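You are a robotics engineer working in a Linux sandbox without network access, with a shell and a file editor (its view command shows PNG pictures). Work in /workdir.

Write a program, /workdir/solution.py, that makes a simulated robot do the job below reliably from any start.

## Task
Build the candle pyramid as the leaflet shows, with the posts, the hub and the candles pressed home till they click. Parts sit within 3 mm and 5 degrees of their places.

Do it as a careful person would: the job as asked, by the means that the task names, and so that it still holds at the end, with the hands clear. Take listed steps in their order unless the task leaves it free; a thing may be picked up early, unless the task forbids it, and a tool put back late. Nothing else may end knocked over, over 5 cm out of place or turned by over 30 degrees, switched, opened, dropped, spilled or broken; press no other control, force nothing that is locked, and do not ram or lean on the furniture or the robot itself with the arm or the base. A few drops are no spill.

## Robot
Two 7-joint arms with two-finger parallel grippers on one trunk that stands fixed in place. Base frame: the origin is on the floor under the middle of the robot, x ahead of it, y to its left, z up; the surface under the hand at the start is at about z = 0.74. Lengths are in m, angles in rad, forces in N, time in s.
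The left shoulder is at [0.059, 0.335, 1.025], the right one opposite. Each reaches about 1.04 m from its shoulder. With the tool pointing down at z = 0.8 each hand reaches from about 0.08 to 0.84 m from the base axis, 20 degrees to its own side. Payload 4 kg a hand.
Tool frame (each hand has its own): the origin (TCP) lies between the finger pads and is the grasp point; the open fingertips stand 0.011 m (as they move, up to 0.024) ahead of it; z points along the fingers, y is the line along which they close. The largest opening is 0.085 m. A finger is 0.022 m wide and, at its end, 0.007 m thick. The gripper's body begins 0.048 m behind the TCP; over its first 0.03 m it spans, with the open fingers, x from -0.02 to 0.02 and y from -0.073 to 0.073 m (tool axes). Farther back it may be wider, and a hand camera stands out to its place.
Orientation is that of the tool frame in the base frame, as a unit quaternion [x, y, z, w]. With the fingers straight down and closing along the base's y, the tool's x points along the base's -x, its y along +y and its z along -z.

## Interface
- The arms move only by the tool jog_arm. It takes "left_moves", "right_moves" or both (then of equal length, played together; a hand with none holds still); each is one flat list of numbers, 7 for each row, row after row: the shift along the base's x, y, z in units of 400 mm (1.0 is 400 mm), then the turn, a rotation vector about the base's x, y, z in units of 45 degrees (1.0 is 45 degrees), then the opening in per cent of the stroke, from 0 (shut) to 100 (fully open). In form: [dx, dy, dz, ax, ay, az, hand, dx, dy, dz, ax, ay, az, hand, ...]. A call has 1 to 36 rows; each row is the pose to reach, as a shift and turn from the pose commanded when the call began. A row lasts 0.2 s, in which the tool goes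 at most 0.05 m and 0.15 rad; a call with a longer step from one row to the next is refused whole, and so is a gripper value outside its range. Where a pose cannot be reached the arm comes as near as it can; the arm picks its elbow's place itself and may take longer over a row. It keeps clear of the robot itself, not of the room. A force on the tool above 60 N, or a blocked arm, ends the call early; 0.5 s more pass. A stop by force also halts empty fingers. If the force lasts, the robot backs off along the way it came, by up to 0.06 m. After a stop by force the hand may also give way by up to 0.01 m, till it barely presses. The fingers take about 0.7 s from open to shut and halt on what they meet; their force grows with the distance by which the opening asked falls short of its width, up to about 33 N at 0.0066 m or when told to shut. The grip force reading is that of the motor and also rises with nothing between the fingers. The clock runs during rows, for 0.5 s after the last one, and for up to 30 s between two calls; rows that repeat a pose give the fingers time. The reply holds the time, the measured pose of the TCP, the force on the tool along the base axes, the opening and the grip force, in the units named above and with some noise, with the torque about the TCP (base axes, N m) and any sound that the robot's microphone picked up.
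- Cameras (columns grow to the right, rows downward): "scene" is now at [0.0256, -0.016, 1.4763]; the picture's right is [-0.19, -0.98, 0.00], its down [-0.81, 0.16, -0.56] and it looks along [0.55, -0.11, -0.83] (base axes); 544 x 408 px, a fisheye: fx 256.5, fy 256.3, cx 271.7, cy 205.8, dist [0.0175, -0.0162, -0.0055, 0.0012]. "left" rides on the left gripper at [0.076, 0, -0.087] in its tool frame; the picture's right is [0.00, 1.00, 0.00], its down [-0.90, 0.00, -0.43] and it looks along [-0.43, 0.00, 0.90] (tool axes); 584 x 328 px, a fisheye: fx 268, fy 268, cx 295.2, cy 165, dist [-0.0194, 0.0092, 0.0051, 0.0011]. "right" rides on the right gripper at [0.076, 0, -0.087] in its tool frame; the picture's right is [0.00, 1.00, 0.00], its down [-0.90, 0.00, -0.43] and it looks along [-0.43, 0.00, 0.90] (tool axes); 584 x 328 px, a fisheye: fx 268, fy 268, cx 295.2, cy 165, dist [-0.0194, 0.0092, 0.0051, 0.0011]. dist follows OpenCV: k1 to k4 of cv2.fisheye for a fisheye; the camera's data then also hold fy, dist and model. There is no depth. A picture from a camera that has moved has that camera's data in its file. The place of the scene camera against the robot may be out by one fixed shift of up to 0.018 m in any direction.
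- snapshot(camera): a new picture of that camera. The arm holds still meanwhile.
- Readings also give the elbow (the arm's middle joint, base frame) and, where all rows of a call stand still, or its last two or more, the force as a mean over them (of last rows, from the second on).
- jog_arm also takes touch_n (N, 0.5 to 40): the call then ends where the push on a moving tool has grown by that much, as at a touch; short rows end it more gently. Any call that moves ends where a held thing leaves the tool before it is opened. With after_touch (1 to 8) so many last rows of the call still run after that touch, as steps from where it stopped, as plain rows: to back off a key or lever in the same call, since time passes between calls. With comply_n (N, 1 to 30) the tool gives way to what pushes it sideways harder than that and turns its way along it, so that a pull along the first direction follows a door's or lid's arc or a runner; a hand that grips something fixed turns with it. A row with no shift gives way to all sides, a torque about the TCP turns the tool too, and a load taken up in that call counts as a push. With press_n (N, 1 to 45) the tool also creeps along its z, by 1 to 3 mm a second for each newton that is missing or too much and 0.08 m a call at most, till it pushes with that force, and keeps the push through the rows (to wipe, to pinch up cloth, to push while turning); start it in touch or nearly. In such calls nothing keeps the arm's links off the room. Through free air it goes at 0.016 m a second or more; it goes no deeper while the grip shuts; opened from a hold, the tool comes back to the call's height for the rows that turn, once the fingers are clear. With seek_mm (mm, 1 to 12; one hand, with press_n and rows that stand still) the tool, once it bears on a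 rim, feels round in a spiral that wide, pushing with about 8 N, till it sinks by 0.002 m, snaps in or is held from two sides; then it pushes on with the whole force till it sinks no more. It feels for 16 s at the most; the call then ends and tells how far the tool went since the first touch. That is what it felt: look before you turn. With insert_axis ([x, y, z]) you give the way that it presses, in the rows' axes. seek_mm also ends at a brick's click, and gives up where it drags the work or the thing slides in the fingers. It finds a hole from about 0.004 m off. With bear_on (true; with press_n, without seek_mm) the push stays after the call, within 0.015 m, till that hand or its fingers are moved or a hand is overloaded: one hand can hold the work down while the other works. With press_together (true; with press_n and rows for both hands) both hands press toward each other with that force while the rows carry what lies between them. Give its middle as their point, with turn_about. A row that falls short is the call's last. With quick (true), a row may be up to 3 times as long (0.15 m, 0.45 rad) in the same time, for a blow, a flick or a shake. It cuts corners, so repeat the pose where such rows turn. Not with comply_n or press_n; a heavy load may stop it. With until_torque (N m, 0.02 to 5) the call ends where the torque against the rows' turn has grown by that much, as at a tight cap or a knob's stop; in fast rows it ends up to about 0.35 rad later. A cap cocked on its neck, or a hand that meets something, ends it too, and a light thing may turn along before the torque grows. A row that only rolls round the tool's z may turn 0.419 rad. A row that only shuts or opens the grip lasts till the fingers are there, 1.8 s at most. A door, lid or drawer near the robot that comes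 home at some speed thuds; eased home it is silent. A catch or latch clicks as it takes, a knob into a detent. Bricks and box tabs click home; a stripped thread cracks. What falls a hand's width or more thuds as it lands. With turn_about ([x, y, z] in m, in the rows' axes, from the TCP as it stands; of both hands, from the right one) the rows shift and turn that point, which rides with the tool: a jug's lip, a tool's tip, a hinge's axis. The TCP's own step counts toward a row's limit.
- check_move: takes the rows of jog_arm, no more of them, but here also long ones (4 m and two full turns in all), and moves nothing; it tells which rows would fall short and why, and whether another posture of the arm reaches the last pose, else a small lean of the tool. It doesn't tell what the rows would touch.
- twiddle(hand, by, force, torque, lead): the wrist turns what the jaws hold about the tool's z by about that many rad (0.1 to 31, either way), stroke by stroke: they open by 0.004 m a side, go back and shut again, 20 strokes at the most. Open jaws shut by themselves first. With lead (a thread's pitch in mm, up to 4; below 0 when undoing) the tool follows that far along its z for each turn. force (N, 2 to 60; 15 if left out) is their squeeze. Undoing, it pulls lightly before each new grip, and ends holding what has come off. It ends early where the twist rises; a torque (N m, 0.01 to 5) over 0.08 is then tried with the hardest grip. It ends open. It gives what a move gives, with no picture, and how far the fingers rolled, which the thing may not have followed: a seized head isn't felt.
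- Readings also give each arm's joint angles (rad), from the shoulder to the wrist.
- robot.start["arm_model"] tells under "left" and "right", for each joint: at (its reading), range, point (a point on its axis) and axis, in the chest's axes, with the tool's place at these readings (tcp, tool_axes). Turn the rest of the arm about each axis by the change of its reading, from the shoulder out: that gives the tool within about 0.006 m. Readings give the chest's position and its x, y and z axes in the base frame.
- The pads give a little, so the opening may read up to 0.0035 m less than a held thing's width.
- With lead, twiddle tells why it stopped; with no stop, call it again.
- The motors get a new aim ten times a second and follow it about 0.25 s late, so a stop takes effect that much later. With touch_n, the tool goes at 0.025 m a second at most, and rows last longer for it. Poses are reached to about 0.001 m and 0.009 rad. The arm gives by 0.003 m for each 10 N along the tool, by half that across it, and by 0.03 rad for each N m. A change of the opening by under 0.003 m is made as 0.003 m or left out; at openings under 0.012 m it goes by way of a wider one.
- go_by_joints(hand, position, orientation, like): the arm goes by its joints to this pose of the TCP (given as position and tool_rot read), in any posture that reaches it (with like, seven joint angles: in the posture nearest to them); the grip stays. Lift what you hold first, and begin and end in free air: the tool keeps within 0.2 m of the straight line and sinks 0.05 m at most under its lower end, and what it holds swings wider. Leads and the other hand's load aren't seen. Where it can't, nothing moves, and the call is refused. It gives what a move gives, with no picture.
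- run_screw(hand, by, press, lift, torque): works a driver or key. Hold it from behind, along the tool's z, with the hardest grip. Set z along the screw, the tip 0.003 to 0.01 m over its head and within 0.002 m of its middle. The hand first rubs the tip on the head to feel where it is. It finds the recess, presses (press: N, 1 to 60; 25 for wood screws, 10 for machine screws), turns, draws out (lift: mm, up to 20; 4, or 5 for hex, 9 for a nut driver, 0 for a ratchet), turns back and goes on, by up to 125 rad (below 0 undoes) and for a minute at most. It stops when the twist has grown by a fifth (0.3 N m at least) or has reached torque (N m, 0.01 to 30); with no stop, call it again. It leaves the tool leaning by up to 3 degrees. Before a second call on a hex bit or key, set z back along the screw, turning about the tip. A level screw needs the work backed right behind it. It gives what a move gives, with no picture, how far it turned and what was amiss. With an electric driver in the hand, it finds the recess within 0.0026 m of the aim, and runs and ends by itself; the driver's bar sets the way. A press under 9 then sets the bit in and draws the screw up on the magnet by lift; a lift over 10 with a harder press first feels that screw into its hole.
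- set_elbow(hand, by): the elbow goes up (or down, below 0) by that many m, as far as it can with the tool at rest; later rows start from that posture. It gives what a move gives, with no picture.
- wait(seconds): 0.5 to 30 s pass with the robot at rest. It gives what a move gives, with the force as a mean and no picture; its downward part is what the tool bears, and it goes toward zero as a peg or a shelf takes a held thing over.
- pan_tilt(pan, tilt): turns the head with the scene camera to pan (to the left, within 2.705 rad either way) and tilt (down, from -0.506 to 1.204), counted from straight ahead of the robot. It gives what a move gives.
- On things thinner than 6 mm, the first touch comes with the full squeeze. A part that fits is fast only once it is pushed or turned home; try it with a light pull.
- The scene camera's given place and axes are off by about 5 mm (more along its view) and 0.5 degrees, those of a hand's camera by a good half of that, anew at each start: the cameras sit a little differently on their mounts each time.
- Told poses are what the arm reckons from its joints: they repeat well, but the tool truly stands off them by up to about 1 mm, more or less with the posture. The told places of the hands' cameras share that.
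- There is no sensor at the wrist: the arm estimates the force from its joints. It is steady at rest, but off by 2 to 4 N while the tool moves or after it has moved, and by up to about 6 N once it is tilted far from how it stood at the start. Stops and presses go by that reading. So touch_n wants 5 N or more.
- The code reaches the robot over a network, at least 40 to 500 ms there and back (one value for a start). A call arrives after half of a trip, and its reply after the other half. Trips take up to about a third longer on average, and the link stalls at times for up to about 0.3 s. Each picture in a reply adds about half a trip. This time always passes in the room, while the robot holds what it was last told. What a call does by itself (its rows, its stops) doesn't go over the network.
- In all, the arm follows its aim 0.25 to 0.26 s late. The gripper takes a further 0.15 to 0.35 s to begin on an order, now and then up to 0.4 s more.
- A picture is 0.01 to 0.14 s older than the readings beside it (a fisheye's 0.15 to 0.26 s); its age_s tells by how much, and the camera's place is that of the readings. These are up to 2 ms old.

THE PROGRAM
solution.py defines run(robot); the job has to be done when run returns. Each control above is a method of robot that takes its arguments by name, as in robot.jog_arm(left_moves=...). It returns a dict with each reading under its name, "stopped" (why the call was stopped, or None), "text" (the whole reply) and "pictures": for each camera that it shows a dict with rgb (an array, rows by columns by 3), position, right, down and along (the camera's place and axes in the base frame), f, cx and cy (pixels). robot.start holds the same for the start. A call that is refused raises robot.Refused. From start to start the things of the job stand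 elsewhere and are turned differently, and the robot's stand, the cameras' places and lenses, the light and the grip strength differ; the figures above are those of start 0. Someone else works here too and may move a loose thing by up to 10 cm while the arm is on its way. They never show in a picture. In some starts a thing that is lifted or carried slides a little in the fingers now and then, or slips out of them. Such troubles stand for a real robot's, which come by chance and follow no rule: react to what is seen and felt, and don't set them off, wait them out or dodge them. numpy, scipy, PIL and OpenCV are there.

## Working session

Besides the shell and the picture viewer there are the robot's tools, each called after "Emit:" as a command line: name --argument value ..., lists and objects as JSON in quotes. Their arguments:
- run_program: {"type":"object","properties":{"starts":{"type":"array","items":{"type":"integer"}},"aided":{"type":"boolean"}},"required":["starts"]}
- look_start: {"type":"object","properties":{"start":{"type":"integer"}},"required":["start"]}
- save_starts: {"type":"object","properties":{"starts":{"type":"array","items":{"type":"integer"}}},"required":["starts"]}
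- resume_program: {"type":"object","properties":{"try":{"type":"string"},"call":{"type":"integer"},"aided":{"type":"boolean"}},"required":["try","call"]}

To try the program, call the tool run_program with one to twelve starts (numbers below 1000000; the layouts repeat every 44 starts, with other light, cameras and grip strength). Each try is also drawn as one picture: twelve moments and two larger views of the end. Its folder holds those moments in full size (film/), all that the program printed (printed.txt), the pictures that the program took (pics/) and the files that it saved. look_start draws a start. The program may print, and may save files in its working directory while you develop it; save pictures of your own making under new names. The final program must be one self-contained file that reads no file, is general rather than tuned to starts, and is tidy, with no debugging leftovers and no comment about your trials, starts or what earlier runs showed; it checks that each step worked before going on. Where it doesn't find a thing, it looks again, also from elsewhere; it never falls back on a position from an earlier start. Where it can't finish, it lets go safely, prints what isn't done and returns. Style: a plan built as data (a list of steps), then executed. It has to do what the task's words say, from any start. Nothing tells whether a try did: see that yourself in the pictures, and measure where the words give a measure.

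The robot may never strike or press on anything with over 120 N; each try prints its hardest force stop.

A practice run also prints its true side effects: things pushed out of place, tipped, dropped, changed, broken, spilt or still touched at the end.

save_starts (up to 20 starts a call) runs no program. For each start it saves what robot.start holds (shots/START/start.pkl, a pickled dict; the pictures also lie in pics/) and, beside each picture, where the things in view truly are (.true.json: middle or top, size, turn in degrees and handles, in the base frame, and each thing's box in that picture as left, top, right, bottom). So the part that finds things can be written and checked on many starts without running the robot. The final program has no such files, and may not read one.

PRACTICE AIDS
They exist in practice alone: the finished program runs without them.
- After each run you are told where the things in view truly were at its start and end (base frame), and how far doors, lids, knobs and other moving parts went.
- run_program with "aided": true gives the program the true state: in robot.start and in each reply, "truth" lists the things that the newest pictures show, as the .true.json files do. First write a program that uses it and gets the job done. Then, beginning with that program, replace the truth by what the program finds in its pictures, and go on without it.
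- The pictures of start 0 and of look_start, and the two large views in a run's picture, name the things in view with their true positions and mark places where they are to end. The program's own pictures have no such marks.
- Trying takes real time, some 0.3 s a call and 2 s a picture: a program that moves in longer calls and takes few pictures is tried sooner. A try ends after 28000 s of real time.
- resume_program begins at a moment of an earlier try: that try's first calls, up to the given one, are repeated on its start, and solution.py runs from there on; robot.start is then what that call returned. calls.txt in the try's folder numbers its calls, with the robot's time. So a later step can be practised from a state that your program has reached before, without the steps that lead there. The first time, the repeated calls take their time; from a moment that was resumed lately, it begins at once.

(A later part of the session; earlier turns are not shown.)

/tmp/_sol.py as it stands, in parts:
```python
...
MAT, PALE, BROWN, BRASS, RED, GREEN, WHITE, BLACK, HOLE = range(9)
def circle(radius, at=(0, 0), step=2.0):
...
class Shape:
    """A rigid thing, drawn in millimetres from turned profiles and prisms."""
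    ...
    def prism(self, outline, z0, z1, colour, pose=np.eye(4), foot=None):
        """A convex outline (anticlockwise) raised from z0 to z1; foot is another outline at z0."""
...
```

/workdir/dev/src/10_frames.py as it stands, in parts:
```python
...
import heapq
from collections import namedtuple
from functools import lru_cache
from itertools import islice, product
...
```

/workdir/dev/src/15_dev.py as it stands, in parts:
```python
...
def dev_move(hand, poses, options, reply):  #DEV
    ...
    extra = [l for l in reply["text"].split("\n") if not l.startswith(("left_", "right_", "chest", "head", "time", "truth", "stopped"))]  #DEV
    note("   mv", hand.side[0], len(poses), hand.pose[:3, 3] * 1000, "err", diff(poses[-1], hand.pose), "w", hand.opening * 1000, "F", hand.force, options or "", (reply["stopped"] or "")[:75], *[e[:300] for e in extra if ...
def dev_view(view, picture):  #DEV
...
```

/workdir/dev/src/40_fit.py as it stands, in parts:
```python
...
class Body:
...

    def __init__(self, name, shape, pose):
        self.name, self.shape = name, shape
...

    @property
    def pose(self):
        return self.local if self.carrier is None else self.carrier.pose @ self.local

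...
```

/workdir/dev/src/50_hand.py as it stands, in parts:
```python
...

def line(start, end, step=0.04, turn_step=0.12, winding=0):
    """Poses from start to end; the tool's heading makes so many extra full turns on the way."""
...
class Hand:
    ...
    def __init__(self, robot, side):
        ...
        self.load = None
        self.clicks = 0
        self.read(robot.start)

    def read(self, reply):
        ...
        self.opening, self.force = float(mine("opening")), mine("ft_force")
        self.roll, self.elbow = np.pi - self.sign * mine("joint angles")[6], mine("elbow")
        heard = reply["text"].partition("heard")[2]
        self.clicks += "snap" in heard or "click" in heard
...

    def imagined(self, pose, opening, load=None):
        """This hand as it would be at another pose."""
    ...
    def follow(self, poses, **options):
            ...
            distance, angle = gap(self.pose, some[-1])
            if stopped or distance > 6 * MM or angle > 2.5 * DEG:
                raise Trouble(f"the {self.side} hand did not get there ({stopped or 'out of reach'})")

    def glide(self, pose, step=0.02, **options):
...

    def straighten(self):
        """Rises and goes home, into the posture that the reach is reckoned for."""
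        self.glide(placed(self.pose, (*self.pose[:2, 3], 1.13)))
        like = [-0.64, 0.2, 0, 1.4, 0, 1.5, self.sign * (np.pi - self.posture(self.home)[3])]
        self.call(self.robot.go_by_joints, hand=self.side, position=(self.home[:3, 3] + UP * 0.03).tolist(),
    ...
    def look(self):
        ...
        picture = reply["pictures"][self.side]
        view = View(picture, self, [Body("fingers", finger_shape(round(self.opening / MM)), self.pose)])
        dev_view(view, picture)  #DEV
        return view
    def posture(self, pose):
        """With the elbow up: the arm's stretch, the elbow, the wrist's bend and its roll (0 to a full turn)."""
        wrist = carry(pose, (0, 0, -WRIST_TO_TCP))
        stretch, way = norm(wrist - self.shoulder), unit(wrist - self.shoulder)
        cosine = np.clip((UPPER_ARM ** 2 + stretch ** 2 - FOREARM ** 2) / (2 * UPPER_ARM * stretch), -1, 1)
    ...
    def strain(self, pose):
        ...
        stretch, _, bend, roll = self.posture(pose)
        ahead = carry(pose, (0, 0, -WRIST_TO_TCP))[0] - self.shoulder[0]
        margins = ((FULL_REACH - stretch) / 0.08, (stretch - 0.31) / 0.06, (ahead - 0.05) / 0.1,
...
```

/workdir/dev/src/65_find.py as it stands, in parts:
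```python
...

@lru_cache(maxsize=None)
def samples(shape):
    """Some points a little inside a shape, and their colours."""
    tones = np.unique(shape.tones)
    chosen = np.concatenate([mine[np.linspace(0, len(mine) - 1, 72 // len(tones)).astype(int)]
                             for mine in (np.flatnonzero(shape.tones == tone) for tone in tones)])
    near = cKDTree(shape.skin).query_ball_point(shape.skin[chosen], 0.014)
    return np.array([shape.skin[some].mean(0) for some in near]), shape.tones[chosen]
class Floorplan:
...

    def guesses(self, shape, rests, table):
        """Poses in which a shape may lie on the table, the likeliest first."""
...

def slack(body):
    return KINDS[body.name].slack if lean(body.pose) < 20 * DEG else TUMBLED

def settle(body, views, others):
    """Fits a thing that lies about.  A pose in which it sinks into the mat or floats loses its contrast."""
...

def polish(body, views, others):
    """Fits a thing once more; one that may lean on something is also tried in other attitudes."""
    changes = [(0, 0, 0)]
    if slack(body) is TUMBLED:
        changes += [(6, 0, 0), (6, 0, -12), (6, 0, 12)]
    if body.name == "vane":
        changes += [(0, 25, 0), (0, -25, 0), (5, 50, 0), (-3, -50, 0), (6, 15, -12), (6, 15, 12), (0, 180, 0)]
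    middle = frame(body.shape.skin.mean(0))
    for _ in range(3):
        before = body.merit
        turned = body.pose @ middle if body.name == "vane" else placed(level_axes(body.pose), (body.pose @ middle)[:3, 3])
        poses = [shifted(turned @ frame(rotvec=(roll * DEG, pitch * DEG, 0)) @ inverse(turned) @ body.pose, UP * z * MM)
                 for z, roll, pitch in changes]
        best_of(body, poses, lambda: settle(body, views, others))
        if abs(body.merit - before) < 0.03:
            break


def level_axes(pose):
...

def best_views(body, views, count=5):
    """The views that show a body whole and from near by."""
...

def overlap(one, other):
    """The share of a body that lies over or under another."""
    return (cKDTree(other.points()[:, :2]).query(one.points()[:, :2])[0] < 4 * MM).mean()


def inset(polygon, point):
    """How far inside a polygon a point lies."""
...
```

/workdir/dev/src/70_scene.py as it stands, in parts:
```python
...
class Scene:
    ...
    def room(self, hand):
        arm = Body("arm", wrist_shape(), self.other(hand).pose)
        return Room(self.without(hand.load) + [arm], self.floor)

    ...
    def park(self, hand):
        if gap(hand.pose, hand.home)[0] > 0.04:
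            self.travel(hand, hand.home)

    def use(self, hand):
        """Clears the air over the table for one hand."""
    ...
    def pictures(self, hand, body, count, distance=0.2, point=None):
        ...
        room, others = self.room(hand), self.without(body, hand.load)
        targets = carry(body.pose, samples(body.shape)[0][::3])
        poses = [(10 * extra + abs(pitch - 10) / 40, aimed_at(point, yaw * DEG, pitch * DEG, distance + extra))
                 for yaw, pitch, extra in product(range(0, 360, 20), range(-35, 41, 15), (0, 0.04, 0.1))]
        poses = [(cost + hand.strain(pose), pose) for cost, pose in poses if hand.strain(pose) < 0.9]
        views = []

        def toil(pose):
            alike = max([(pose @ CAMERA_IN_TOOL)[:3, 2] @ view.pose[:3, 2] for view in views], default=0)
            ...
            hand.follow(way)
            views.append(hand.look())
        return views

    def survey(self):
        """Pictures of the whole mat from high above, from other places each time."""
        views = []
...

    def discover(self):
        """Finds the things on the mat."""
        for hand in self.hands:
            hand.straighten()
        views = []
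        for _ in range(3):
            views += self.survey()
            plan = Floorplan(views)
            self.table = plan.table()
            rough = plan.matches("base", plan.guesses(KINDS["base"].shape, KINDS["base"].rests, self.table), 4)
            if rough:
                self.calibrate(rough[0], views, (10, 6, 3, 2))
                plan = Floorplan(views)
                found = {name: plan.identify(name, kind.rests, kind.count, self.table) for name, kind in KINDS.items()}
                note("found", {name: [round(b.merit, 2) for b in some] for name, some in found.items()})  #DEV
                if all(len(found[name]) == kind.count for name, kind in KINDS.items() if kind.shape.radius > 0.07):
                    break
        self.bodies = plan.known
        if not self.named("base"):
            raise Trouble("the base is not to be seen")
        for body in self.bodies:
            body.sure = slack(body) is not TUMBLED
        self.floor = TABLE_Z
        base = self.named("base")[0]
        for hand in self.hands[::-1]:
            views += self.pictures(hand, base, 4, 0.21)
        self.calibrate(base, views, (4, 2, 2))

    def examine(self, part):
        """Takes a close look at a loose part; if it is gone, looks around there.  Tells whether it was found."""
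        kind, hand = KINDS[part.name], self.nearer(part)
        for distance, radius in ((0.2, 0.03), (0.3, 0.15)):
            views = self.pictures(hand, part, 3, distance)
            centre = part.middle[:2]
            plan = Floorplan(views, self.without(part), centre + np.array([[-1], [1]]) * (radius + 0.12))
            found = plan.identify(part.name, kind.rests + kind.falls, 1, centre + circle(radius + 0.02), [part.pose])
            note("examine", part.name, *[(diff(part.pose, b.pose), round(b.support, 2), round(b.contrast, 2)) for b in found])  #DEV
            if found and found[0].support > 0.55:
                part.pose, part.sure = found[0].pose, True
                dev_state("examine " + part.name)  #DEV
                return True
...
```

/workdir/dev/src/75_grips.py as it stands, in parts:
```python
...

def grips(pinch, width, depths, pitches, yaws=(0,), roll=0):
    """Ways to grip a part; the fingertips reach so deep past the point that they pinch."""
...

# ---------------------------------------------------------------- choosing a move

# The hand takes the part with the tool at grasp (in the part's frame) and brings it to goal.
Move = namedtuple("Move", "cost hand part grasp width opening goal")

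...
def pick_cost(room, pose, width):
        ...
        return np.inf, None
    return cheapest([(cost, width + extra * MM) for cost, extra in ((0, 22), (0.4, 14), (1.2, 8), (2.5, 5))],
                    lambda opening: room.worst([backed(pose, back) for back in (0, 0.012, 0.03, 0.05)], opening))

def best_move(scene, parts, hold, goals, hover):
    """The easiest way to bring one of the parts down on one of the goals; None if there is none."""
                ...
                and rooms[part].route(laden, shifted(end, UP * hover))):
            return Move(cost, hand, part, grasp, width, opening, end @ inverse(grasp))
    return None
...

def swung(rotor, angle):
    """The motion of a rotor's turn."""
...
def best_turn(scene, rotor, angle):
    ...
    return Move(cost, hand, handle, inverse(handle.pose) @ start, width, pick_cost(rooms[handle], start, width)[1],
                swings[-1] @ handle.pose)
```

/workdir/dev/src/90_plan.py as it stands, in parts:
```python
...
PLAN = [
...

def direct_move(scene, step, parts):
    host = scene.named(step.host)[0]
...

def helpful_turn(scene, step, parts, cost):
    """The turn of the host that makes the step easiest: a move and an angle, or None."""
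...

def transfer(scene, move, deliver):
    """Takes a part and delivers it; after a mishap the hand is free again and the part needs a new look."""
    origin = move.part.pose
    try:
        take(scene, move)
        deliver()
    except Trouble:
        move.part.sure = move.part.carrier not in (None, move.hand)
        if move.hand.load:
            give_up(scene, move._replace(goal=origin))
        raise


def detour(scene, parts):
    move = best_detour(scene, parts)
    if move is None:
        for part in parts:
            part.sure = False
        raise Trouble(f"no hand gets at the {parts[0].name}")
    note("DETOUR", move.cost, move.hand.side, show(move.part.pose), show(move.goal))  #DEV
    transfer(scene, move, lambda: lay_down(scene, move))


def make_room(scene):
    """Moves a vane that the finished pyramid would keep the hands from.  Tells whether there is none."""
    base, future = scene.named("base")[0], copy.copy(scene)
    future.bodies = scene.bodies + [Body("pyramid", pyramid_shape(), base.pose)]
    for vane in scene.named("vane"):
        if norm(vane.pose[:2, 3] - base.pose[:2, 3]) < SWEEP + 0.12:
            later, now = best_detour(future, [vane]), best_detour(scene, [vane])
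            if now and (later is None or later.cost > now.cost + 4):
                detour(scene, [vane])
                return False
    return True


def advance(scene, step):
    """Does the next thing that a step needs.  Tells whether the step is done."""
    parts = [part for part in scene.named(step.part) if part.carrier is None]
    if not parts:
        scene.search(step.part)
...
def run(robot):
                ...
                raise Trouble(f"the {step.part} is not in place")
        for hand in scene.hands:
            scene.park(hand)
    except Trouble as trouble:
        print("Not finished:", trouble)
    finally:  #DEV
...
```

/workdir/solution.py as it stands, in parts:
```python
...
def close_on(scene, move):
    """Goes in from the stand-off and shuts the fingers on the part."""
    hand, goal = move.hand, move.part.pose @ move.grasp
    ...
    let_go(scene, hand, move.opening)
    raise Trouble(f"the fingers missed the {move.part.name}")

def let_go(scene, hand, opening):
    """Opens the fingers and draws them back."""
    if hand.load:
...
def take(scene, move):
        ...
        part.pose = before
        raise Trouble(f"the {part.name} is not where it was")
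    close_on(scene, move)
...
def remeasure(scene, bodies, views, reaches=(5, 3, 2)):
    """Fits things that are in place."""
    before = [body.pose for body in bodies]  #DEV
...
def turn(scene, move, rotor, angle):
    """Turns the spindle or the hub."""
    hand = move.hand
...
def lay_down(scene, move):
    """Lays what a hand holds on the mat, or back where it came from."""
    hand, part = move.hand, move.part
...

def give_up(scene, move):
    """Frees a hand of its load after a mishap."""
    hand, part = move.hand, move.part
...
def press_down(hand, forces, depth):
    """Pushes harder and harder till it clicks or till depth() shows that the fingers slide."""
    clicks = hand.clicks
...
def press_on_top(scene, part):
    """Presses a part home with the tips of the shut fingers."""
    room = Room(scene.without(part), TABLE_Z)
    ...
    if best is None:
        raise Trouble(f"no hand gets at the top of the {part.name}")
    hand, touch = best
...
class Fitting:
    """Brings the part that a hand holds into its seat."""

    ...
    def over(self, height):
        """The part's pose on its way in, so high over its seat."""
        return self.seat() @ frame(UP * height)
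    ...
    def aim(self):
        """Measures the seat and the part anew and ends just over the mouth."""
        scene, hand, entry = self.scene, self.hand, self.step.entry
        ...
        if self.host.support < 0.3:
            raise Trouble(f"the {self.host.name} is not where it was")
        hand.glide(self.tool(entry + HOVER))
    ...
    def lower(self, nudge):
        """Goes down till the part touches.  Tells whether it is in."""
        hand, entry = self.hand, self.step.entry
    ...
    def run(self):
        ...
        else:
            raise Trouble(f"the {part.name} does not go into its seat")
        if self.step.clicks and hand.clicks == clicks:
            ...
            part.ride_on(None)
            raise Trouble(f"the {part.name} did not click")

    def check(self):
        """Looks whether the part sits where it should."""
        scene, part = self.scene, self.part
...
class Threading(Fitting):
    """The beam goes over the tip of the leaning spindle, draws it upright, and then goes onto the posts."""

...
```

```bash
cd /workdir/dev && cp -r src src_015 && cat > src/26_kinds.py <<'E'
# ---------------------------------------------------------------- how things lie

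Rest = namedtuple("Rest", "pose yaws slack")
# rests are the ways in which things of a kind are laid out, falls those in which they may land when dropped.
Kind = namedtuple("Kind", "shape count rests falls", defaults=[[]])
# How far a thing may be off a first guess: sideways, in height (both mm) and in tilt (degrees).
FLAT, RACKED, TUMBLED, PROPPED = (5, 0.3, 0.2), (5, 2, 0.7), (6, 3, 6), (30, 0.1, 0.2)


def rest(slack, z=0, pitch=0, roll=0, every=360, period=360):
    """A way to lie on the mat, and the headings to try it in."""
    pose = frame(UP * z * MM) @ spin(pitch * DEG, 1) @ spin(roll * DEG, 0)
    return Rest(pose, np.arange(0, period, every) * DEG, slack)


def tumbled(*ways, lifts=(0, 22)):
    """Ways to lie after a fall, on the mat and on top of a rack or the base."""
    return [rest(TUMBLED, z + lift, *more) for lift in lifts for z, *more in ways]


UPRIGHT = (0,)
ON_SIDE = {"spindle": (51.7, 104.5), "post": (10, 90), "candle": (6.9, 90), "snowman": (13, 95), "tree": (13.2, 98.5)}
VANE_WAYS = [(13, 11, -30, 10), (6.3, -5.6, -77, 10), (12.8, 0, 167, 10)]
KINDS = {
    "leaflet": Kind(leaflet_shape(), 1, [Rest(np.eye(4), np.arange(-50, 51, 5) * DEG, PROPPED)]),
    "base": Kind(base_shape(), 1, [rest(FLAT, every=8, period=180)]),
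    "long rack": Kind(rack_shape(250, 70, 18), 1, [rest(FLAT, every=5, period=180)]),
    "rack": Kind(rack_shape(170, 48, 21), 3, [rest(FLAT, every=6, period=180)]),
    "beam": Kind(beam_shape(), 1, [rest(FLAT, every=6, period=180)],
                 tumbled((0, 0, 0, 6, 180), (13, 0, 90, 6, 180), (12, 8, 0, 6))),
    "hub": Kind(hub_shape(), 1, [rest(FLAT)], tumbled(UPRIGHT, (11, 17, 0, 45), (33, 155, 0, 30))),
    "spindle": Kind(spindle_shape(), 1, [rest(RACKED, 3)], tumbled((*ON_SIDE["spindle"], 0, 8), (0.6, 24, 0, 15))),
    "post": Kind(post_shape(), 2, [rest(RACKED, 5)], tumbled((*ON_SIDE["post"], 0, 6), (10, 82, 0, 6), (32, 98, 0, 6))),
    "candle": Kind(candle_shape(), 4, [rest(RACKED, 4)], [rest(FLAT), *tumbled((*ON_SIDE["candle"], 0, 10))]),
    "snowman": Kind(snowman_shape(), 1, [rest(FLAT)], tumbled(UPRIGHT, (*ON_SIDE["snowman"], 0, 12))),
    "tree": Kind(tree_shape(), 2, [rest(FLAT)], tumbled(UPRIGHT, (*ON_SIDE["tree"], 0, 12))),
    "vane": Kind(vane_shape(), 6, tumbled(*VANE_WAYS, (22, 0, 0, 10), (13.5, 2, 2, 10), lifts=[0]),
                 tumbled((12, 0, 128.5, 10), (6.7, -8, 90, 10), lifts=[0]) + tumbled(*VANE_WAYS, lifts=[22])),
}


E
python3 - <<'E'
from ed import *
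sub('10_frames.py','from collections import namedtuple\n','from collections import Counter, namedtuple\nfrom contextlib import suppress\n')
cut('40_fit.py','    def __init__(self, name, shape, pose):','    @property\n    def pose','''    def __init__(self, name, shape, pose, slack=TUMBLED):
        self.name, self.shape, self.slack = name, shape, slack
        self.carrier, self.local = None, pose
        self.support = 0.0      # the share of its outline that the last fit found
        self.contrast = 0.0     # how well that outline parts its colour from other colours
        self.seen = 0           # how many points of its outline were in sight
        self.lost = False       # it has moved and has to be found again
        self.witnesses = []     # the hands that have measured it from near by, as it lies now
        self.clicked = False

''')
cut('65_find.py','    def guesses(','def settle(','''    def guesses(self, name, rests, table):
        """Bodies of a kind as they may lie on the table, the likeliest first."""
        shape, found = KINDS[name].shape, []
        for way in rests:
            for yaw in way.yaws:
                pose = spin(yaw) @ way.pose
                scores = self.scores(shape, pose)
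                peaks = np.argwhere((scores >= cv2.dilate(scores, np.ones((7, 7)))) & (scores > 0.01))
                found += [(scores[i, j], shifted(pose, (*self.place((i, j)), TABLE_Z)), way.slack) for i, j in peaks]
        found = [guess for guess in found if inset(table, carry(guess[1], shape.middle)) > -0.02]
        found.sort(key=lambda guess: -guess[0])
        return [Body(name, shape, pose, slack) for score, pose, slack in found if score > 0.25 * found[0][0]]

    def matches(self, guesses, count):
        """So many different ones of the guesses, fitted to the views, the best first."""
        tried = []
        for guess in guesses:
            near = max(0.012, 0.2 * guess.shape.radius)
            if len(tried) < count and not any(other.slack is guess.slack and norm(guess.middle - other.middle) < near
                                              and gap(guess.pose, other.pose)[1] < 25 * DEG for other in tried):
                tried.append(guess)
        bodies = [Body(guess.name, guess.shape, guess.pose, guess.slack) for guess in tried]
        for body in bodies:
            settle(body, best_views(body, self.views), self.known)
        return sorted(bodies, key=lambda body: 0.1 * (body.slack is TUMBLED) - body.merit)

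    def identify(self, name, rests, count, table, hints=()):
        """Up to so many things of a kind that are not known yet; they count as known from then on."""
        found = []
        for least in (0.85, 0.6):
            if len(found) < count:
                for body in self.matches([*hints, *self.guesses(name, rests, table)], (count + 6) * len(rests)):
                    rivals = [other for other in self.known if other.name == name]
                    if len(found) < count and body.merit > least and all(overlap(body, r) < 0.4 for r in rivals):
                        polish(body, best_views(body, self.views), self.known)
                        self.explain(body)
                        found.append(body)
        return found


''')
sub('65_find.py','slack(body)','body.slack',0)
cut('65_find.py','def polish(','def best_views','''def polish(body, views, others):
    """Fits a thing once more; one that may lean on something is also tried in other attitudes."""
    changes = [(0, 0, 0)]
    if body.slack is TUMBLED:
        changes += [(6, 0, 0), (6, 0, -12), (6, 0, 12), (0, 20, 0), (0, -20, 0)]
    if body.name == "vane":
        changes += [(5, 50, 0), (-3, -50, 0), (6, 15, -12), (6, 15, 12), (0, 180, 0)]
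    middle = frame(body.shape.skin.mean(0))
    for _ in range(3):
        before = body.merit
        poses = [shifted(body.pose @ middle @ frame(rotvec=(roll * DEG, pitch * DEG, 0)) @ inverse(middle), UP * z * MM)
                 for z, roll, pitch in changes]
        best_of(body, poses, lambda: settle(body, views, others))
        if abs(body.merit - before) < 0.03:
            break


''')
cut('65_find.py','def overlap(','def inset','''def overlap(one, other):
    """The share of a body that lies in or close to another."""
    return (cKDTree(other.points() * (1, 1, 0.2)).query(one.points() * (1, 1, 0.2))[0] < 4 * MM).mean()


''')
# hand
sub('27_gripper.py','''@lru_cache(maxsize=None)
def wrist_shape''','''@lru_cache(maxsize=None)
def forearm_shape():
    return Shape(50).prism(circle(55, step=50), 0, 310, BLACK)


@lru_cache(maxsize=None)
def wrist_shape''')
sub('50_hand.py','''        self.roll, self.elbow = np.pi - self.sign * mine("joint angles")[6], mine("elbow")
''','''        self.joints, self.elbow = mine("joint angles"), mine("elbow")
        self.roll = np.pi - self.sign * self.joints[6]
''')
sub('50_hand.py','''    def imagined(''','''    def fingers(self):
        return Body("fingers", finger_shape(round(self.opening / MM)), self.pose)

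    def limbs(self):
        wrist = wrist_of(self.pose)
        toward = Rotation.align_vectors([self.elbow - wrist], [UP])[0].as_rotvec()
        return [self.fingers(), Body("wrist", wrist_shape(), self.pose), Body("arm", forearm_shape(), frame(wrist, toward))]

    def imagined(''')
sub('50_hand.py','[Body("fingers", finger_shape(round(self.opening / MM)), self.pose)])\n        dev_view','[self.fingers()])\n        dev_view')
sub('50_hand.py','        wrist = carry(pose, (0, 0, -WRIST_TO_TCP))\n        stretch','        wrist = wrist_of(pose)\n        stretch')
sub('50_hand.py','carry(pose, (0, 0, -WRIST_TO_TCP))[0]','wrist_of(pose)[0]')
sub('50_hand.py','def line(','def wrist_of(pose):\n    return pose[:3, 3] - pose[:3, 2] * WRIST_TO_TCP\n\n\ndef line(')
cut('50_hand.py','    def straighten(self):','        like =','''    def straighten(self):
        """Rises and goes home, into the posture that the reach is reckoned for."""
        self.play(line(self.pose, placed(self.pose, (*self.pose[:2, 3], 1.13)), 0.03))
''')
sub('15_dev.py','hand.force, options or ""','hand.force, "q", hand.joints, options or ""')
# scene
sub('70_scene.py','''        arm = Body("arm", wrist_shape(), self.other(hand).pose)
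        return Room(self.without(hand.load) + [arm], self.floor)''','''        other = self.other(hand)
        return Room(self.without(hand.load) + (other.limbs() if other.load else other.limbs()[1:2]), self.floor)''')
cut('70_scene.py','    def use(self','        targets =','''    def unwind(self, hand):
        """Brings an arm back to its usual posture."""
        with suppress(Trouble):
            self.travel(hand, placed(hand.pose, hand.home[:3, 3]))
        if hand.pose[2, 3] > OVER_ALL - 0.03:
            hand.straighten()

    def use(self, hand):
        """Clears the air over the table for one hand, unless the other holds something there."""
        if self.other(hand).load is None:
            self.park(self.other(hand))
        if hand.load is None:
            if abs(hand.joints[0]) > 2.2:
                self.unwind(hand)
            hand.raise_elbow()

    def pictures(self, hand, body, count, distance=0.2, point=None, earlier=()):
        """Views of a body from near by, from sides other than those of the earlier views."""
        self.use(hand)
        point, other = body.middle if point is None else point, self.other(hand)
        limbs = other.limbs() if other.load else []
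        room, others = self.room(hand), self.without(body, hand.load) + limbs
''')
sub('70_scene.py','''        poses = [(cost + hand.strain(pose), pose) for cost, pose in poses if hand.strain(pose) < 0.9]
        views = []
''','''        poses = [(cost + hand.strain(pose), pose) for cost, pose in poses
                 if hand.strain(pose) < 0.9 and hand.sign * (wrist_of(pose) - wrist_of(other.pose))[1] > 0.17]
        views = list(earlier)
''')
sub('70_scene.py','''            views.append(hand.look())
        return views

    def survey''','''            views.append(hand.look())
            views[-1].carried += limbs
        return views

    def survey''')
cut('70_scene.py','    def discover(',None,'''    def discover(self):
        """Finds the base, calibrates the cameras on it, and finds the things on the mat."""
        for hand in self.hands:
            hand.straighten()
        views = []
        for _ in range(3):
            views += self.survey()
            plan = Floorplan(views)
            self.table = plan.table()
            rough = plan.matches(plan.guesses("base", KINDS["base"].rests, self.table), 4)
            if rough:
                self.calibrate(rough[0], views, (10, 6, 3, 2))
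                self.locate(views, after_mishap=False)
                if all(len(self.named(name)) == kind.count for name, kind in KINDS.items() if kind.shape.radius > 0.07):
                    break
        if not self.named("base"):
            raise Trouble("the base is not to be seen")
        self.floor = TABLE_Z
        base = self.named("base")[0]
        for hand in self.hands[::-1]:
            views += self.pictures(hand, base, 4, 0.21)
        self.calibrate(base, views, (4, 2, 2))

    def locate(self, views, after_mishap):
        """Finds all that is not built into the pyramid."""
        built = [body for body in self.bodies if after_mishap and (body.carrier or body.name == "base")]
        plan = Floorplan(views, built)
        for name, kind in KINDS.items():
            count = kind.count - sum(body.name == name for body in built)
            hints = [body for body in self.named(name) if body not in built]
            found = plan.identify(name, kind.rests + (kind.falls if after_mishap else []), count, self.table, hints)
            if after_mishap or len(found) < count or min(b.merit for b in found) < 0.85: note("locate", name, count, [(round(float(b.merit), 2), round(lean(b.pose) / DEG)) for b in found])  #DEV
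        self.bodies = plan.known

    def search(self):
        """Looks over the whole mat again."""
        self.locate(self.survey(), after_mishap=True)

    def seek(self, body, hand, distance, radius):
        """Looks for a body within a radius of where it was.  Tells whether it is there."""
        kind, centre = KINDS[body.name], body.middle[:2]
        views = self.pictures(hand, body, 3, distance)
        others = [other for other in self.without(body) if not other.rides_on(body)]
        plan = Floorplan(views, others, centre + np.array([[-1], [1]]) * (radius + 2 * kind.shape.radius + 0.02))
        found = plan.identify(body.name, kind.rests + kind.falls, 1, centre + circle(radius + 0.02), [body])
        note("examine", body.name, *[(diff(body.pose, b.pose), round(lean(b.pose) / DEG), round(float(b.support), 2), round(float(b.contrast), 2)) for b in found])  #DEV
        if not found or found[0].support < 0.55 or found[0].merit < 0.8:
            return False
        body.pose, body.slack = found[0].pose, found[0].slack
        dev_state("examine " + body.name); dev_truth(body)  #DEV
        return True

    def examine(self, part, hand):
        """Measures a loose part from near by.  If it has gone, looks around there and then over the whole mat."""
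        part.witnesses = [hand] if part.lost else part.witnesses + [hand]
        if not self.seek(part, hand, 0.2, 0.04):
            part.witnesses = []
            if not self.seek(part, hand, 0.3, 0.16):
                self.bodies.remove(part)
                self.search()
            elif not part.lost:
                self.search()
        part.lost = False


''')
sub('40_fit.py','''    @property
    def middle''','''    def rides_on(self, other):
        return self.carrier is other or (isinstance(self.carrier, Body) and self.carrier.rides_on(other))

    @property
    def middle''')
# grips
cut('75_grips.py','def grips(','# ---------------------------------------------------------------- choosing','''def grips(pinch, width, depths, pitches, yaws=(0,), roll=0, cost=0):
    """Ways to grip a part; the fingertips reach so deep past the point that they pinch."""
    poses = [(frame(np.multiply(pinch, MM)) @ spin(-roll * DEG, 0) @ tool_down(yaw * DEG, pitch * DEG)
              @ frame(UP * (depth * MM - TIP_CLOSED)), cost + 0.25 * (depths[0] - depth) + (pitch / 35) ** 2)
             for depth, pitch, yaw in product(depths, pitches, yaws)]
    return [Grip(pose, width * MM, cost, pose) for pose, cost in poses]


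def righting(z, width, depths):
    """Slanting grips, which take a round part from its side and let it stand."""
    return grips((0, 0, z), width, depths, (45, -45, 52, -52, 60, -60, 68), cost=4)


HOLDS = {
    "spindle": Hold(grips((0, 0, 172), 7.6, [20], (0, 15, 30, 45)) + righting(105, 13, [12, 6]), ROUND),
    "snowman": Hold(grips((0, 0, 38), 18, [9], (0, 15, 30, 42)) + righting(20, 23, [5, 3]), ROUND),
    "tree": Hold(grips((0, 0, 21.2), 20.8, [7, 4], (0, 15, 30, 42)) + righting(23, 20.8, [4, 2.5]), ROUND),
    "post": Hold(grips((0, 0, 141), 20, [15], (0, 15, 30, 42)) + righting(140, 20, [4, 2.5, 1]), ROUND),
    "beam": Hold(grips((0, 0, 6), 26, [4, 2, 0], EITHER_WAY), (0, np.pi)),
    "candle": Hold(grips((0, 0, 58), 13.8, [14, 8, 3], (0, 4, -4, -8, 15, 30, 42)) + righting(52, 13.8, [2, 0, -1.5, -3]), ROUND),
    "hub": Hold(grips((0, 0, 27), 15.2, [7, 5, 3, 1], (0, 12, 24, 36)), ROUND),
    "vane": Hold(grips((11, 0, 6.5), 11.8, [4, 2, 0], EITHER_WAY, (0, 180)), (0,)),
}
# Where a round part that lies on its side is gripped to carry it as it lies: height and width.
WAISTS = {"spindle": (70, 13), "post": (85, 17), "candle": (37, 13.8), "snowman": (17.7, 23), "tree": (23, 20.8)}


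def laying(name, some, attitude=np.eye(4), yaws=ROUND[::2]):
    """A hold with the grips, which ends with the part in that attitude and with part and fingers just over the mat."""
    shape, laid = KINDS[name].shape, []
    for grip in some:
        fingers = carry(attitude @ grip.pose, finger_shape(round((grip.width + RELEASE) / MM)).corners)
        lowest = min(carry(attitude, shape.skin)[:, 2].min() - 0.5 * MM, fingers[:, 2].min() - 2 * MM)
        end = shifted(attitude @ grip.pose, -np.append(carry(attitude, shape.middle)[:2], lowest))
        laid.append(grip._replace(end=end))
    return laid


def vane_detours():
    """Grips on the faces of a vane, which roll it toward lying flat as far as the hand can lean."""
    pinches = [((12, 0, 5.9), 11.8, 0, -20, 0), ((-1, 0, 5.9), 11.8, 0, -20, 1), ((12, 0, 5.9), 11.8, -180, -118, 5)]
    pinches += [((16.5, 0, 5.9), 11.8, roll, laid, 2) for roll, laid in ((-90, -32), (90, 30))]
    pinches += [((x, 0, 5.8), 2, -60, -20, 4) for x in (45, 70)] + [((x, 0, 5.8), 2, 120, 60, 7) for x in (45, 70)]
    for pinch, width, roll, laid, cost in pinches:
        depths = [4, 2, 0, -2] if width > 2 else [0, -4, -8]
        some = grips(pinch, width, depths, (0, 15, -15, 30, -30, 45, -45), (0, 180), roll, cost)
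        yield from laying("vane", some, spin(3 * DEG, 1) @ spin(laid * DEG, 0))


@lru_cache(maxsize=None)
def detour_holds(name):
    """Holds for laying a part down elsewhere when it cannot go straight to its seat, each with its headings."""
    spins, holds = HOLDS[name].spins, []
    if name == "vane":
        return [(Hold(list(vane_detours()), spins), ROUND[::2])]
    if name not in ("spindle", "post"):
        holds.append((Hold(laying(name, HOLDS[name].grips), spins), ROUND[::2]))
    if name in WAISTS:
        z, width = WAISTS[name]
        some = [grip for sign, yaw in ((1, 0), (-1, 180))
                for grip in grips((0, 0, z), width, [8, 5, 2], (sign * 90, sign * 70), [yaw])]
        holds.append((Hold(laying(name, some, spin(ON_SIDE[name][1] * DEG, 1)), spins), ROUND[10:15:2]))
    if name == "beam":
        some = grips((0, 0, 6), 12, [2], EITHER_WAY, (0, 180), 90)
        holds.append((Hold(laying(name, some, spin(40 * DEG, 0)), (0,)), ROUND[::2]))
    if name == "hub":
        some = grips((0, 0, 9), 75.2, [2], [-110, -125], [180]) + grips((0, 0, 9), 75.2, [2], [110, 125])
        holds.append((Hold(laying(name, some, spin(55 * DEG, 1)), spins), ROUND[::2]))
    return holds


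''')
sub('75_grips.py',', attitude=np.eye(4), yaws=ROUND[::2]):\n    """A hold with the grips, which ends with',', attitude=np.eye(4)):\n    """The grips, ending with')
cut('75_grips.py','def best_move(','    @lru_cache(maxsize=None)\n    def taking','''def best_setting(room, hand, poses, width, hover):
    """The cost of the easiest of some tool poses to come down to, and that pose."""
    return cheapest([(hand.effort(pose, shifted(pose, UP * hover)), pose) for pose in poses],
                    lambda pose: room.worst([shifted(pose, UP * hover * k / 3) for k in range(4)], width + RELEASE))


def best_move(scene, parts, hold, goals, hover):
    """The easiest way to bring one of the parts down on one of the goals; None if there is none."""
    whole = Room(scene.bodies, TABLE_Z)
    rooms = {part: Room(scene.without(part), TABLE_Z) for part in parts}
    goal_room = rooms[parts[0]] if len(parts) == 1 else whole

    @lru_cache(maxsize=None)
    def setting(hand, i):
        return best_setting(goal_room, hand, [goal @ hold.grips[i].end for goal in goals], hold.grips[i].width, hover)

''')
sub('75_grips.py','''    return cheapest([(cost, width + extra * MM) for''','''    return cheapest([(cost, min(width + extra * MM, FULL_OPENING)) for''')
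cut('75_grips.py','    for _ in range(3):\n        place =','def swung','''    chosen = []
    while len(chosen) < 3 and np.isfinite(costs.min()):
        chosen.append(places[costs.argmin()])
        costs[norm(places - chosen[-1]) < 0.12] = np.inf
    moves = (best_move(scene, parts, hold, [frame((*place, TABLE_Z)) @ spin(yaw) for yaw in yaws], LIFT)
             for hold, yaws in detour_holds(parts[0].name) for place in chosen)
    return next(filter(None, moves), None)


''')
sub('75_grips.py','''    return best_setting''','''    return best_setting''',0) if 0 else None
E
cat > src/80_work.py <<'E'
# ---------------------------------------------------------------- handling

HOVER = 20 * MM         # a part waits this far over the mouth of its seat
# How far a thing that is in place may be off: sideways, in height (both mm), in tilt and in heading (degrees).
FOOTING = {"base": (1.5, 0.2, 0.05, 1), "spindle": (0.5, 0.5, 1.5, 5), "hub": (1.5, 1, 0.7, 8), "post": (0.5, 0.3, 0.5, 0.1)}
# The parts that turn, and the angle after which they look the same.
ROTORS = {"spindle": 120 * DEG, "hub": 60 * DEG}
SPINDLE_LEAN = 3.3 * DEG    # till the beam holds it
# Where to try next when a part misses its seat, along the tool's x and y (mm).
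NUDGES = [(0, 0), (0, 0), (0, 0), (1.8, 0), (-1.8, 0), (0, 1.5), (0, -1.5), (3.5, 0), (-3.5, 0)]


def close_on(scene, move):
    """Goes in from the stand-off and shuts the fingers on the part."""
    hand, goal = move.hand, move.part.pose @ move.grasp
    hand.glide(backed(goal, 0.04))
    hand.play(line(hand.pose, goal, 0.005) + [goal] * 2, touch_n=9)
    if gap(hand.pose, goal)[0] < 4 * MM:
        hand.set_grip(0)
        note("closed", move.part.name, hand.opening * 1000, "of", move.width * 1000)  #DEV
        if max(move.width - 4 * MM, 0.5 * MM) < hand.opening < move.width + 2.5 * MM:
            return
    let_go(scene, hand, move.opening)
    raise Trouble(f"the fingers missed the {move.part.name}")


def let_go(scene, hand, opening):
    """Opens the fingers and draws them back."""
    if hand.load:
        hand.load.ride_on(None)
    hand.load = None
    hand.set_grip(opening)
    room = scene.room(hand)
    away = max((backed(hand.pose, 0.04), shifted(hand.pose, UP * 0.04)),
               key=lambda pose: room.leeway(hand, pose) - (not hand.reaches(pose)))
    hand.play(line(hand.pose, away, 0.015) + [away] * 2)


def take(scene, move):
    """Picks a part up, after a last look whether it is still there."""
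    hand, part, before = move.hand, move.part, move.part.pose
    scene.use(hand)
    hand.grip = move.opening
    scene.travel(hand, backed(before @ move.grasp))
    fit({part: freedom(frame(part.middle), 0.5, 0.2, 0.2, 0.5)}, [hand.look()], scene.bodies, (5, 3, 2))
    report("pre", part, before); dev_truth(part)  #DEV
    if part.seen > 20 and (part.support < 0.5 or gap(before, part.pose)[0] > 3 * MM):
        raise Trouble(f"the {part.name} is not where it was")
    close_on(scene, move)
    error = inverse(hand.pose) @ part.pose @ move.grasp
    part.ride_on(hand)
    part.local = frame(error[:3, 3] * (1, 0, 1), turn_between(np.eye(4), error) * (0, 1, 0)) @ inverse(move.grasp)
    hand.load = part
    hand.glide(shifted(hand.pose, UP * LIFT), 0.01)


def fit_load(scene, hand, views, play, changes=((0, 0),)):
    """Fits what a hand holds, which can slide and swing between the pads; changes are such starts (mm, degrees)."""
    part, pads = hand.load, hand.pose @ frame(UP * 0.016)
    deviations = np.array([play * MM, 0.4 * MM, play * MM, 0.4 * DEG, 1.3 * play * DEG, 0.5 * DEG])
    poses = [shifted(pads @ spin(swing * DEG, 1) @ inverse(pads) @ part.pose, -UP * slide * MM) for slide, swing in changes]
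    best_of(part, poses, lambda: fit({part: (pads, deviations)}, views, scene.bodies, (4 * play, 3, 2)))


def look_at_load(scene, hand, doubtful=False):
    """A view past what a hand holds, which is measured in it.

    The hand's own camera hardly tells a slide from a swing, so where the part
    may have moved in the fingers the other hand looks at it too.
    """
    view, part = hand.look(), hand.load
    before = part.pose  #DEV
    fit_load(scene, hand, [view], 1.5)
    report("held", part, before)  #DEV
    steady = copy.copy(part)
    fit_load(scene, hand, [view], 1.5, product((0, 4, 9), (0, 6, -6, 14, -14)))
    doubtful |= part.merit > steady.merit + 0.12 or steady.support < 0.45
    if doubtful: report("DOUBT", part, steady.pose)  #DEV
    vars(part).update(vars(steady))
    if doubtful:
        with suppress(Trouble):
            views = scene.pictures(scene.other(hand), part, 2, 0.22, earlier=[view])
            fit_load(scene, hand, views, 3, product((0, 7, 14), (0, 8, -8, 16, -16, 28, -28)))
            fit_load(scene, hand, [view], 0.8)
            report("SECOND", part, steady.pose)  #DEV
        scene.use(hand)
    dev_truth(part)  #DEV
    view.carried.append(Body("load", part.shape, part.pose))
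    return view


def remeasure(scene, bodies, views, reaches=(5, 3, 2)):
    """Fits things that are in place."""
    before = [body.pose for body in bodies]  #DEV
    fit({body: freedom(body.pose, *FOOTING[body.name]) for body in bodies}, views,
        scene.without(views[0].hand.load), reaches)
    for body, pose in zip(bodies, before): report("host", body, pose)  #DEV


def track(scene, rotor, views):
    """Measures a rotor, which may have turned, or rocked to another side."""
    before, period = rotor.pose, ROTORS[rotor.name]

    def refit():
        fit({rotor: freedom(rotor.pose, *FOOTING[rotor.name])}, views, scene.bodies, (10, 5, 3, 2))

    if rotor.name == "spindle" and not any(beam.carrier for beam in scene.named("beam")):
        upright = placed(spin(heading(before)), before[:3, 3])
        best_of(rotor, [before] + [upright @ frame(rotvec=(*polar(SPINDLE_LEAN, way), 0)) for way in ROUND[::3]], refit)
    best_of(rotor, [rotor.pose @ spin(angle) for angle in np.arange(-period / 2, period / 2, 10 * DEG)], refit)
    report("track", rotor, before)  #DEV


def turn(scene, move, rotor, angle):
    """Turns the spindle or the hub."""
    hand = move.hand
    scene.use(hand)
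    hand.grip = move.opening
    scene.travel(hand, backed(move.part.pose @ move.grasp))
    remeasure(scene, [rotor], [hand.look()])
    close_on(scene, move)
    start = move.part.pose @ move.grasp
    try:
        hand.follow([swung(rotor, part) @ start for part in np.linspace(0, angle, int(abs(angle) / 0.08) + 2)])
    finally:
        rotor.pose = rotor.pose @ spin(turn_between(start, hand.pose)[2])
        let_go(scene, hand, move.opening)
    track(scene, rotor, scene.pictures(hand, rotor, 2))


def lay_down(scene, move):
    """Lays what a hand holds on the mat, or back where it came from."""
    hand, part = move.hand, move.part
    scene.travel(hand, shifted(move.goal @ inverse(part.local), UP * LIFT))
    look_at_load(scene, hand, was_righted(move))
    end = move.goal @ inverse(part.local)
    hand.glide(shifted(end, UP * LIFT))
    hand.play(line(hand.pose, end, 0.003) + [end] * 2, touch_n=6)
    let_go(scene, hand, move.width + RELEASE)
    part.lost = True


def was_righted(move):
    return move.part.name in WAISTS and gap(move.origin, placed(move.goal, move.origin[:3, 3]))[1] > 0 and \
        lean(move.origin) > lean(move.goal) + 15 * DEG


def give_up(scene, move):
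    """Frees a hand of its load after a mishap."""
    hand, part = move.hand, move.part
    with suppress(Trouble):
        hand.set_grip(0)
        if hand.opening > move.width / 2:
            lay_down(scene, move._replace(goal=move.origin))
    if hand.load:
        hand.set_grip(0)
        if hand.opening > move.width / 2:
            hand.play(line(hand.pose, shifted(hand.pose, -UP * 0.25), 0.008), touch_n=6)
        part.pose = shifted(part.pose, UP * (TABLE_Z - part.points()[:, 2].min()))
        let_go(scene, hand, move.opening)


def press_down(hand, forces, depth):
    """Pushes harder and harder till it clicks or till depth() shows that the fingers slide."""
    clicks = hand.clicks
    for force in forces:
        hand.play([hand.pose] * 5, press_n=force, insert_axis=[0, 0, -1])
        note("press", force, depth() * 1000, hand.clicks - clicks)  #DEV
        if hand.clicks > clicks or depth() < -4 * MM:
            break
    hand.play([hand.pose] * 5, press_n=3, insert_axis=[0, 0, -1])


def press_on_top(scene, part):
    """Presses a part home with the tips of the shut fingers."""
    room = Room(scene.without(part), TABLE_Z)
    top = carry(part.pose, UP * part.shape.skin[:, 2].max())
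    tips = [(abs(pitch) / 5, placed(tool_down(yaw, pitch * DEG), top) @ frame((0, -3 * MM, -TIP_CLOSED)))
            for yaw, pitch in product(ROUND, (0, 6, -6, 12, -12, 20))]
    options = [(cost + hand.effort(pose, shifted(pose, UP * HOVER)), (hand, pose))
               for hand in scene.hands for cost, pose in tips]
    best = cheapest(options, lambda option: room.crowding(option[1], 0))[1]
    if best is None:
        raise Trouble(f"no hand gets at the top of the {part.name}")
    hand, touch = best
    scene.use(hand)
    hand.set_grip(0)
    scene.travel(hand, shifted(touch, UP * HOVER))
    clicks, below = hand.clicks, shifted(touch, -UP * 5 * MM)
    touched = hand.play(line(hand.pose, below, 0.002) + [below] * 2, touch_n=6)["stopped"]
    if touched and hand.clicks == clicks:
        press_down(hand, (20, 28, 36, 45), lambda: hand.pose[2, 3] - touch[2, 3] + 2 * MM)
    part.clicked = hand.clicks > clicks or (bool(touched) and abs(hand.pose[2, 3] - touch[2, 3]) < 4 * MM)
    hand.play(line(hand.pose, shifted(touch, UP * HOVER), 0.015))
    if not part.clicked:
        part.lost = True
        raise Trouble(f"the {part.name} did not click")


def sits_on(pose, seat, name):
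    """Whether a part at a pose sits in a seat; one that is still to be pressed home stands a little proud."""
    distance, angle = gap(pose, seat)
    if HOLDS[name].spins is ROUND or name == "beam":
        angle = lean(inverse(seat) @ pose)
    return distance < 4.5 * MM and angle < 7 * DEG


def is_seated(scene, part, views):
    """Whether the views show a part where it is meant to be, or do not show that place."""
    seen = Body(part.name, part.shape, part.pose)
    fit({seen: freedom(part.pose, 2, 3, 3, 3)}, views, scene.without(part), (8, 5, 3, 2))
    report("CHECK", seen, part.pose); dev_truth(part)  #DEV
    return seen.seen < 30 or (seen.merit > 0.75 and sits_on(seen.pose, part.pose, part.name))


def unseat(scene, part):
    """A part is not in its seat after all; nor then is what rides on it."""
    for body in [part] + [body for body in scene.bodies if body.rides_on(part)]:
        body.ride_on(None)
        body.lost, body.slack = True, TUMBLED


def review(scene):
    """Looks at the pyramid from all round, measures it anew and finds the parts that have left their seats."""
    base = scene.named("base")[0]
    hand = scene.nearer(base)
    for _ in range(2):
        views = scene.pictures(hand, base, 4, 0.28, base.middle + UP * 0.08)
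        remeasure(scene, [base], views, (10, 5, 3, 2))
        before = base.pose
        if base.support > 0.5:
            break
        scene.seek(base, hand, 0.35, 0.15)
        base.pose = base.pose @ spin(np.pi * (abs(wrap(heading(base.pose) - heading(before))) > np.pi / 2))
    for part in [part for name in HOLDS for part in scene.named(name)]:
        if part.carrier and part.name in ROTORS:
            track(scene, part, views)
        if part.carrier and not is_seated(scene, part, views):
            note("UNSEATED", part.name)  #DEV
            unseat(scene, part)


class Fitting:
    """Brings the part that a hand holds into its seat."""

    def __init__(self, scene, step, move):
        self.scene, self.step, self.move = scene, step, move
        self.hand, self.part, self.host = move.hand, move.part, scene.named(step.host)[0]
        self.local = inverse(self.host.pose) @ move.goal
        self.guides = [self.host]

    def seat(self):
        return self.host.pose @ self.local

    def over(self, height):
        """The part's pose on its way in, so high over its seat."""
        return self.seat() @ frame(UP * height)

    def tool(self, height):
        return self.over(height) @ inverse(self.part.local)

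    def height(self):
        return (inverse(self.seat()) @ self.part.pose)[2, 3]

    def reconsider(self):
        """Picks seat and heading anew if the part now sits so in the fingers that the hand has no room."""
        hand, hover, room = self.hand, self.step.entry + HOVER, Room(self.scene.without(self.part), TABLE_Z)
        distance, angle = gap(self.part.local, inverse(self.move.grasp))
        if distance < 3 * MM and angle < 3 * DEG:
            return
        for goals in ([self.seat()], goals_of(self.scene, self.step)):
            poses = [goal @ inverse(self.part.local) for goal in goals]
            pose = best_setting(room, hand, poses, self.move.width, hover)[1]
            if pose is not None:
                self.local = inverse(self.host.pose) @ pose @ self.part.local
                return self.scene.travel(hand, self.tool(hover))
        raise Trouble(f"the {self.part.name} has slid too far in the fingers")

    def aim(self, doubtful):
        """Measures the seat and the part anew and ends just over the mouth."""
        scene, hand, entry = self.scene, self.hand, self.step.entry
        room, views = scene.room(hand), []
        high = self.tool(entry + HOVER)
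        sides = [high @ frame((0, side * self.step.aside, 0)) for side in (1, -1) if self.step.aside]
        for pose in [pose for pose in sides if hand.can_follow([pose]) and room.leeway(hand, pose) > 8 * MM] or [high]:
            hand.glide(pose)
            views.append(look_at_load(scene, hand, doubtful and not views))
        remeasure(scene, self.guides, views, (10, 5, 3, 2))
        if self.host.support < 0.3 and self.host.seen > 30:
            raise Trouble(f"the {self.host.name} is not where it was")
        self.reconsider()
        hand.glide(self.tool(entry + HOVER))
        hand.glide(self.tool(entry + 7 * MM))
        remeasure(scene, self.guides, views + [look_at_load(scene, hand)])

    def lower(self, nudge):
        """Goes down till the part touches.  Tells whether it is in."""
        hand, entry = self.hand, self.step.entry
        aside = hand.pose[:3, :2] @ np.multiply(nudge, MM) * (1, 1, 0)
        for _ in range(2):
            hand.glide(shifted(self.tool(entry + 4 * MM), aside))
        heights = np.linspace(entry + 4 * MM, -7 * MM, min(int(entry / (2 * MM)) + 6, 36))
        hand.play([shifted(self.tool(height), aside) for height in heights], touch_n=6)
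        note("TOUCH", self.part.name, nudge, diff(self.seat(), self.part.pose))  #DEV
        if hand.opening < self.move.width / 2:
            raise Trouble(f"the {self.part.name} has left the fingers")
        if self.height() < min(entry / 2, 7 * MM):
            return True
        hand.follow([self.tool(height) for height in np.linspace(self.height(), entry + HOVER, 8)[1:]])
        return False

    def run(self):
        scene, hand, part = self.scene, self.hand, self.part
        scene.travel(hand, self.tool(self.step.entry + HOVER))
        clicks = hand.clicks
        for attempt, nudge in enumerate(NUDGES):
            self.aim(doubtful=attempt == 2 or (attempt == 0 and was_righted(self.move)))
            if self.lower(nudge):
                break
        else:
            raise Trouble(f"the {part.name} does not go into its seat")
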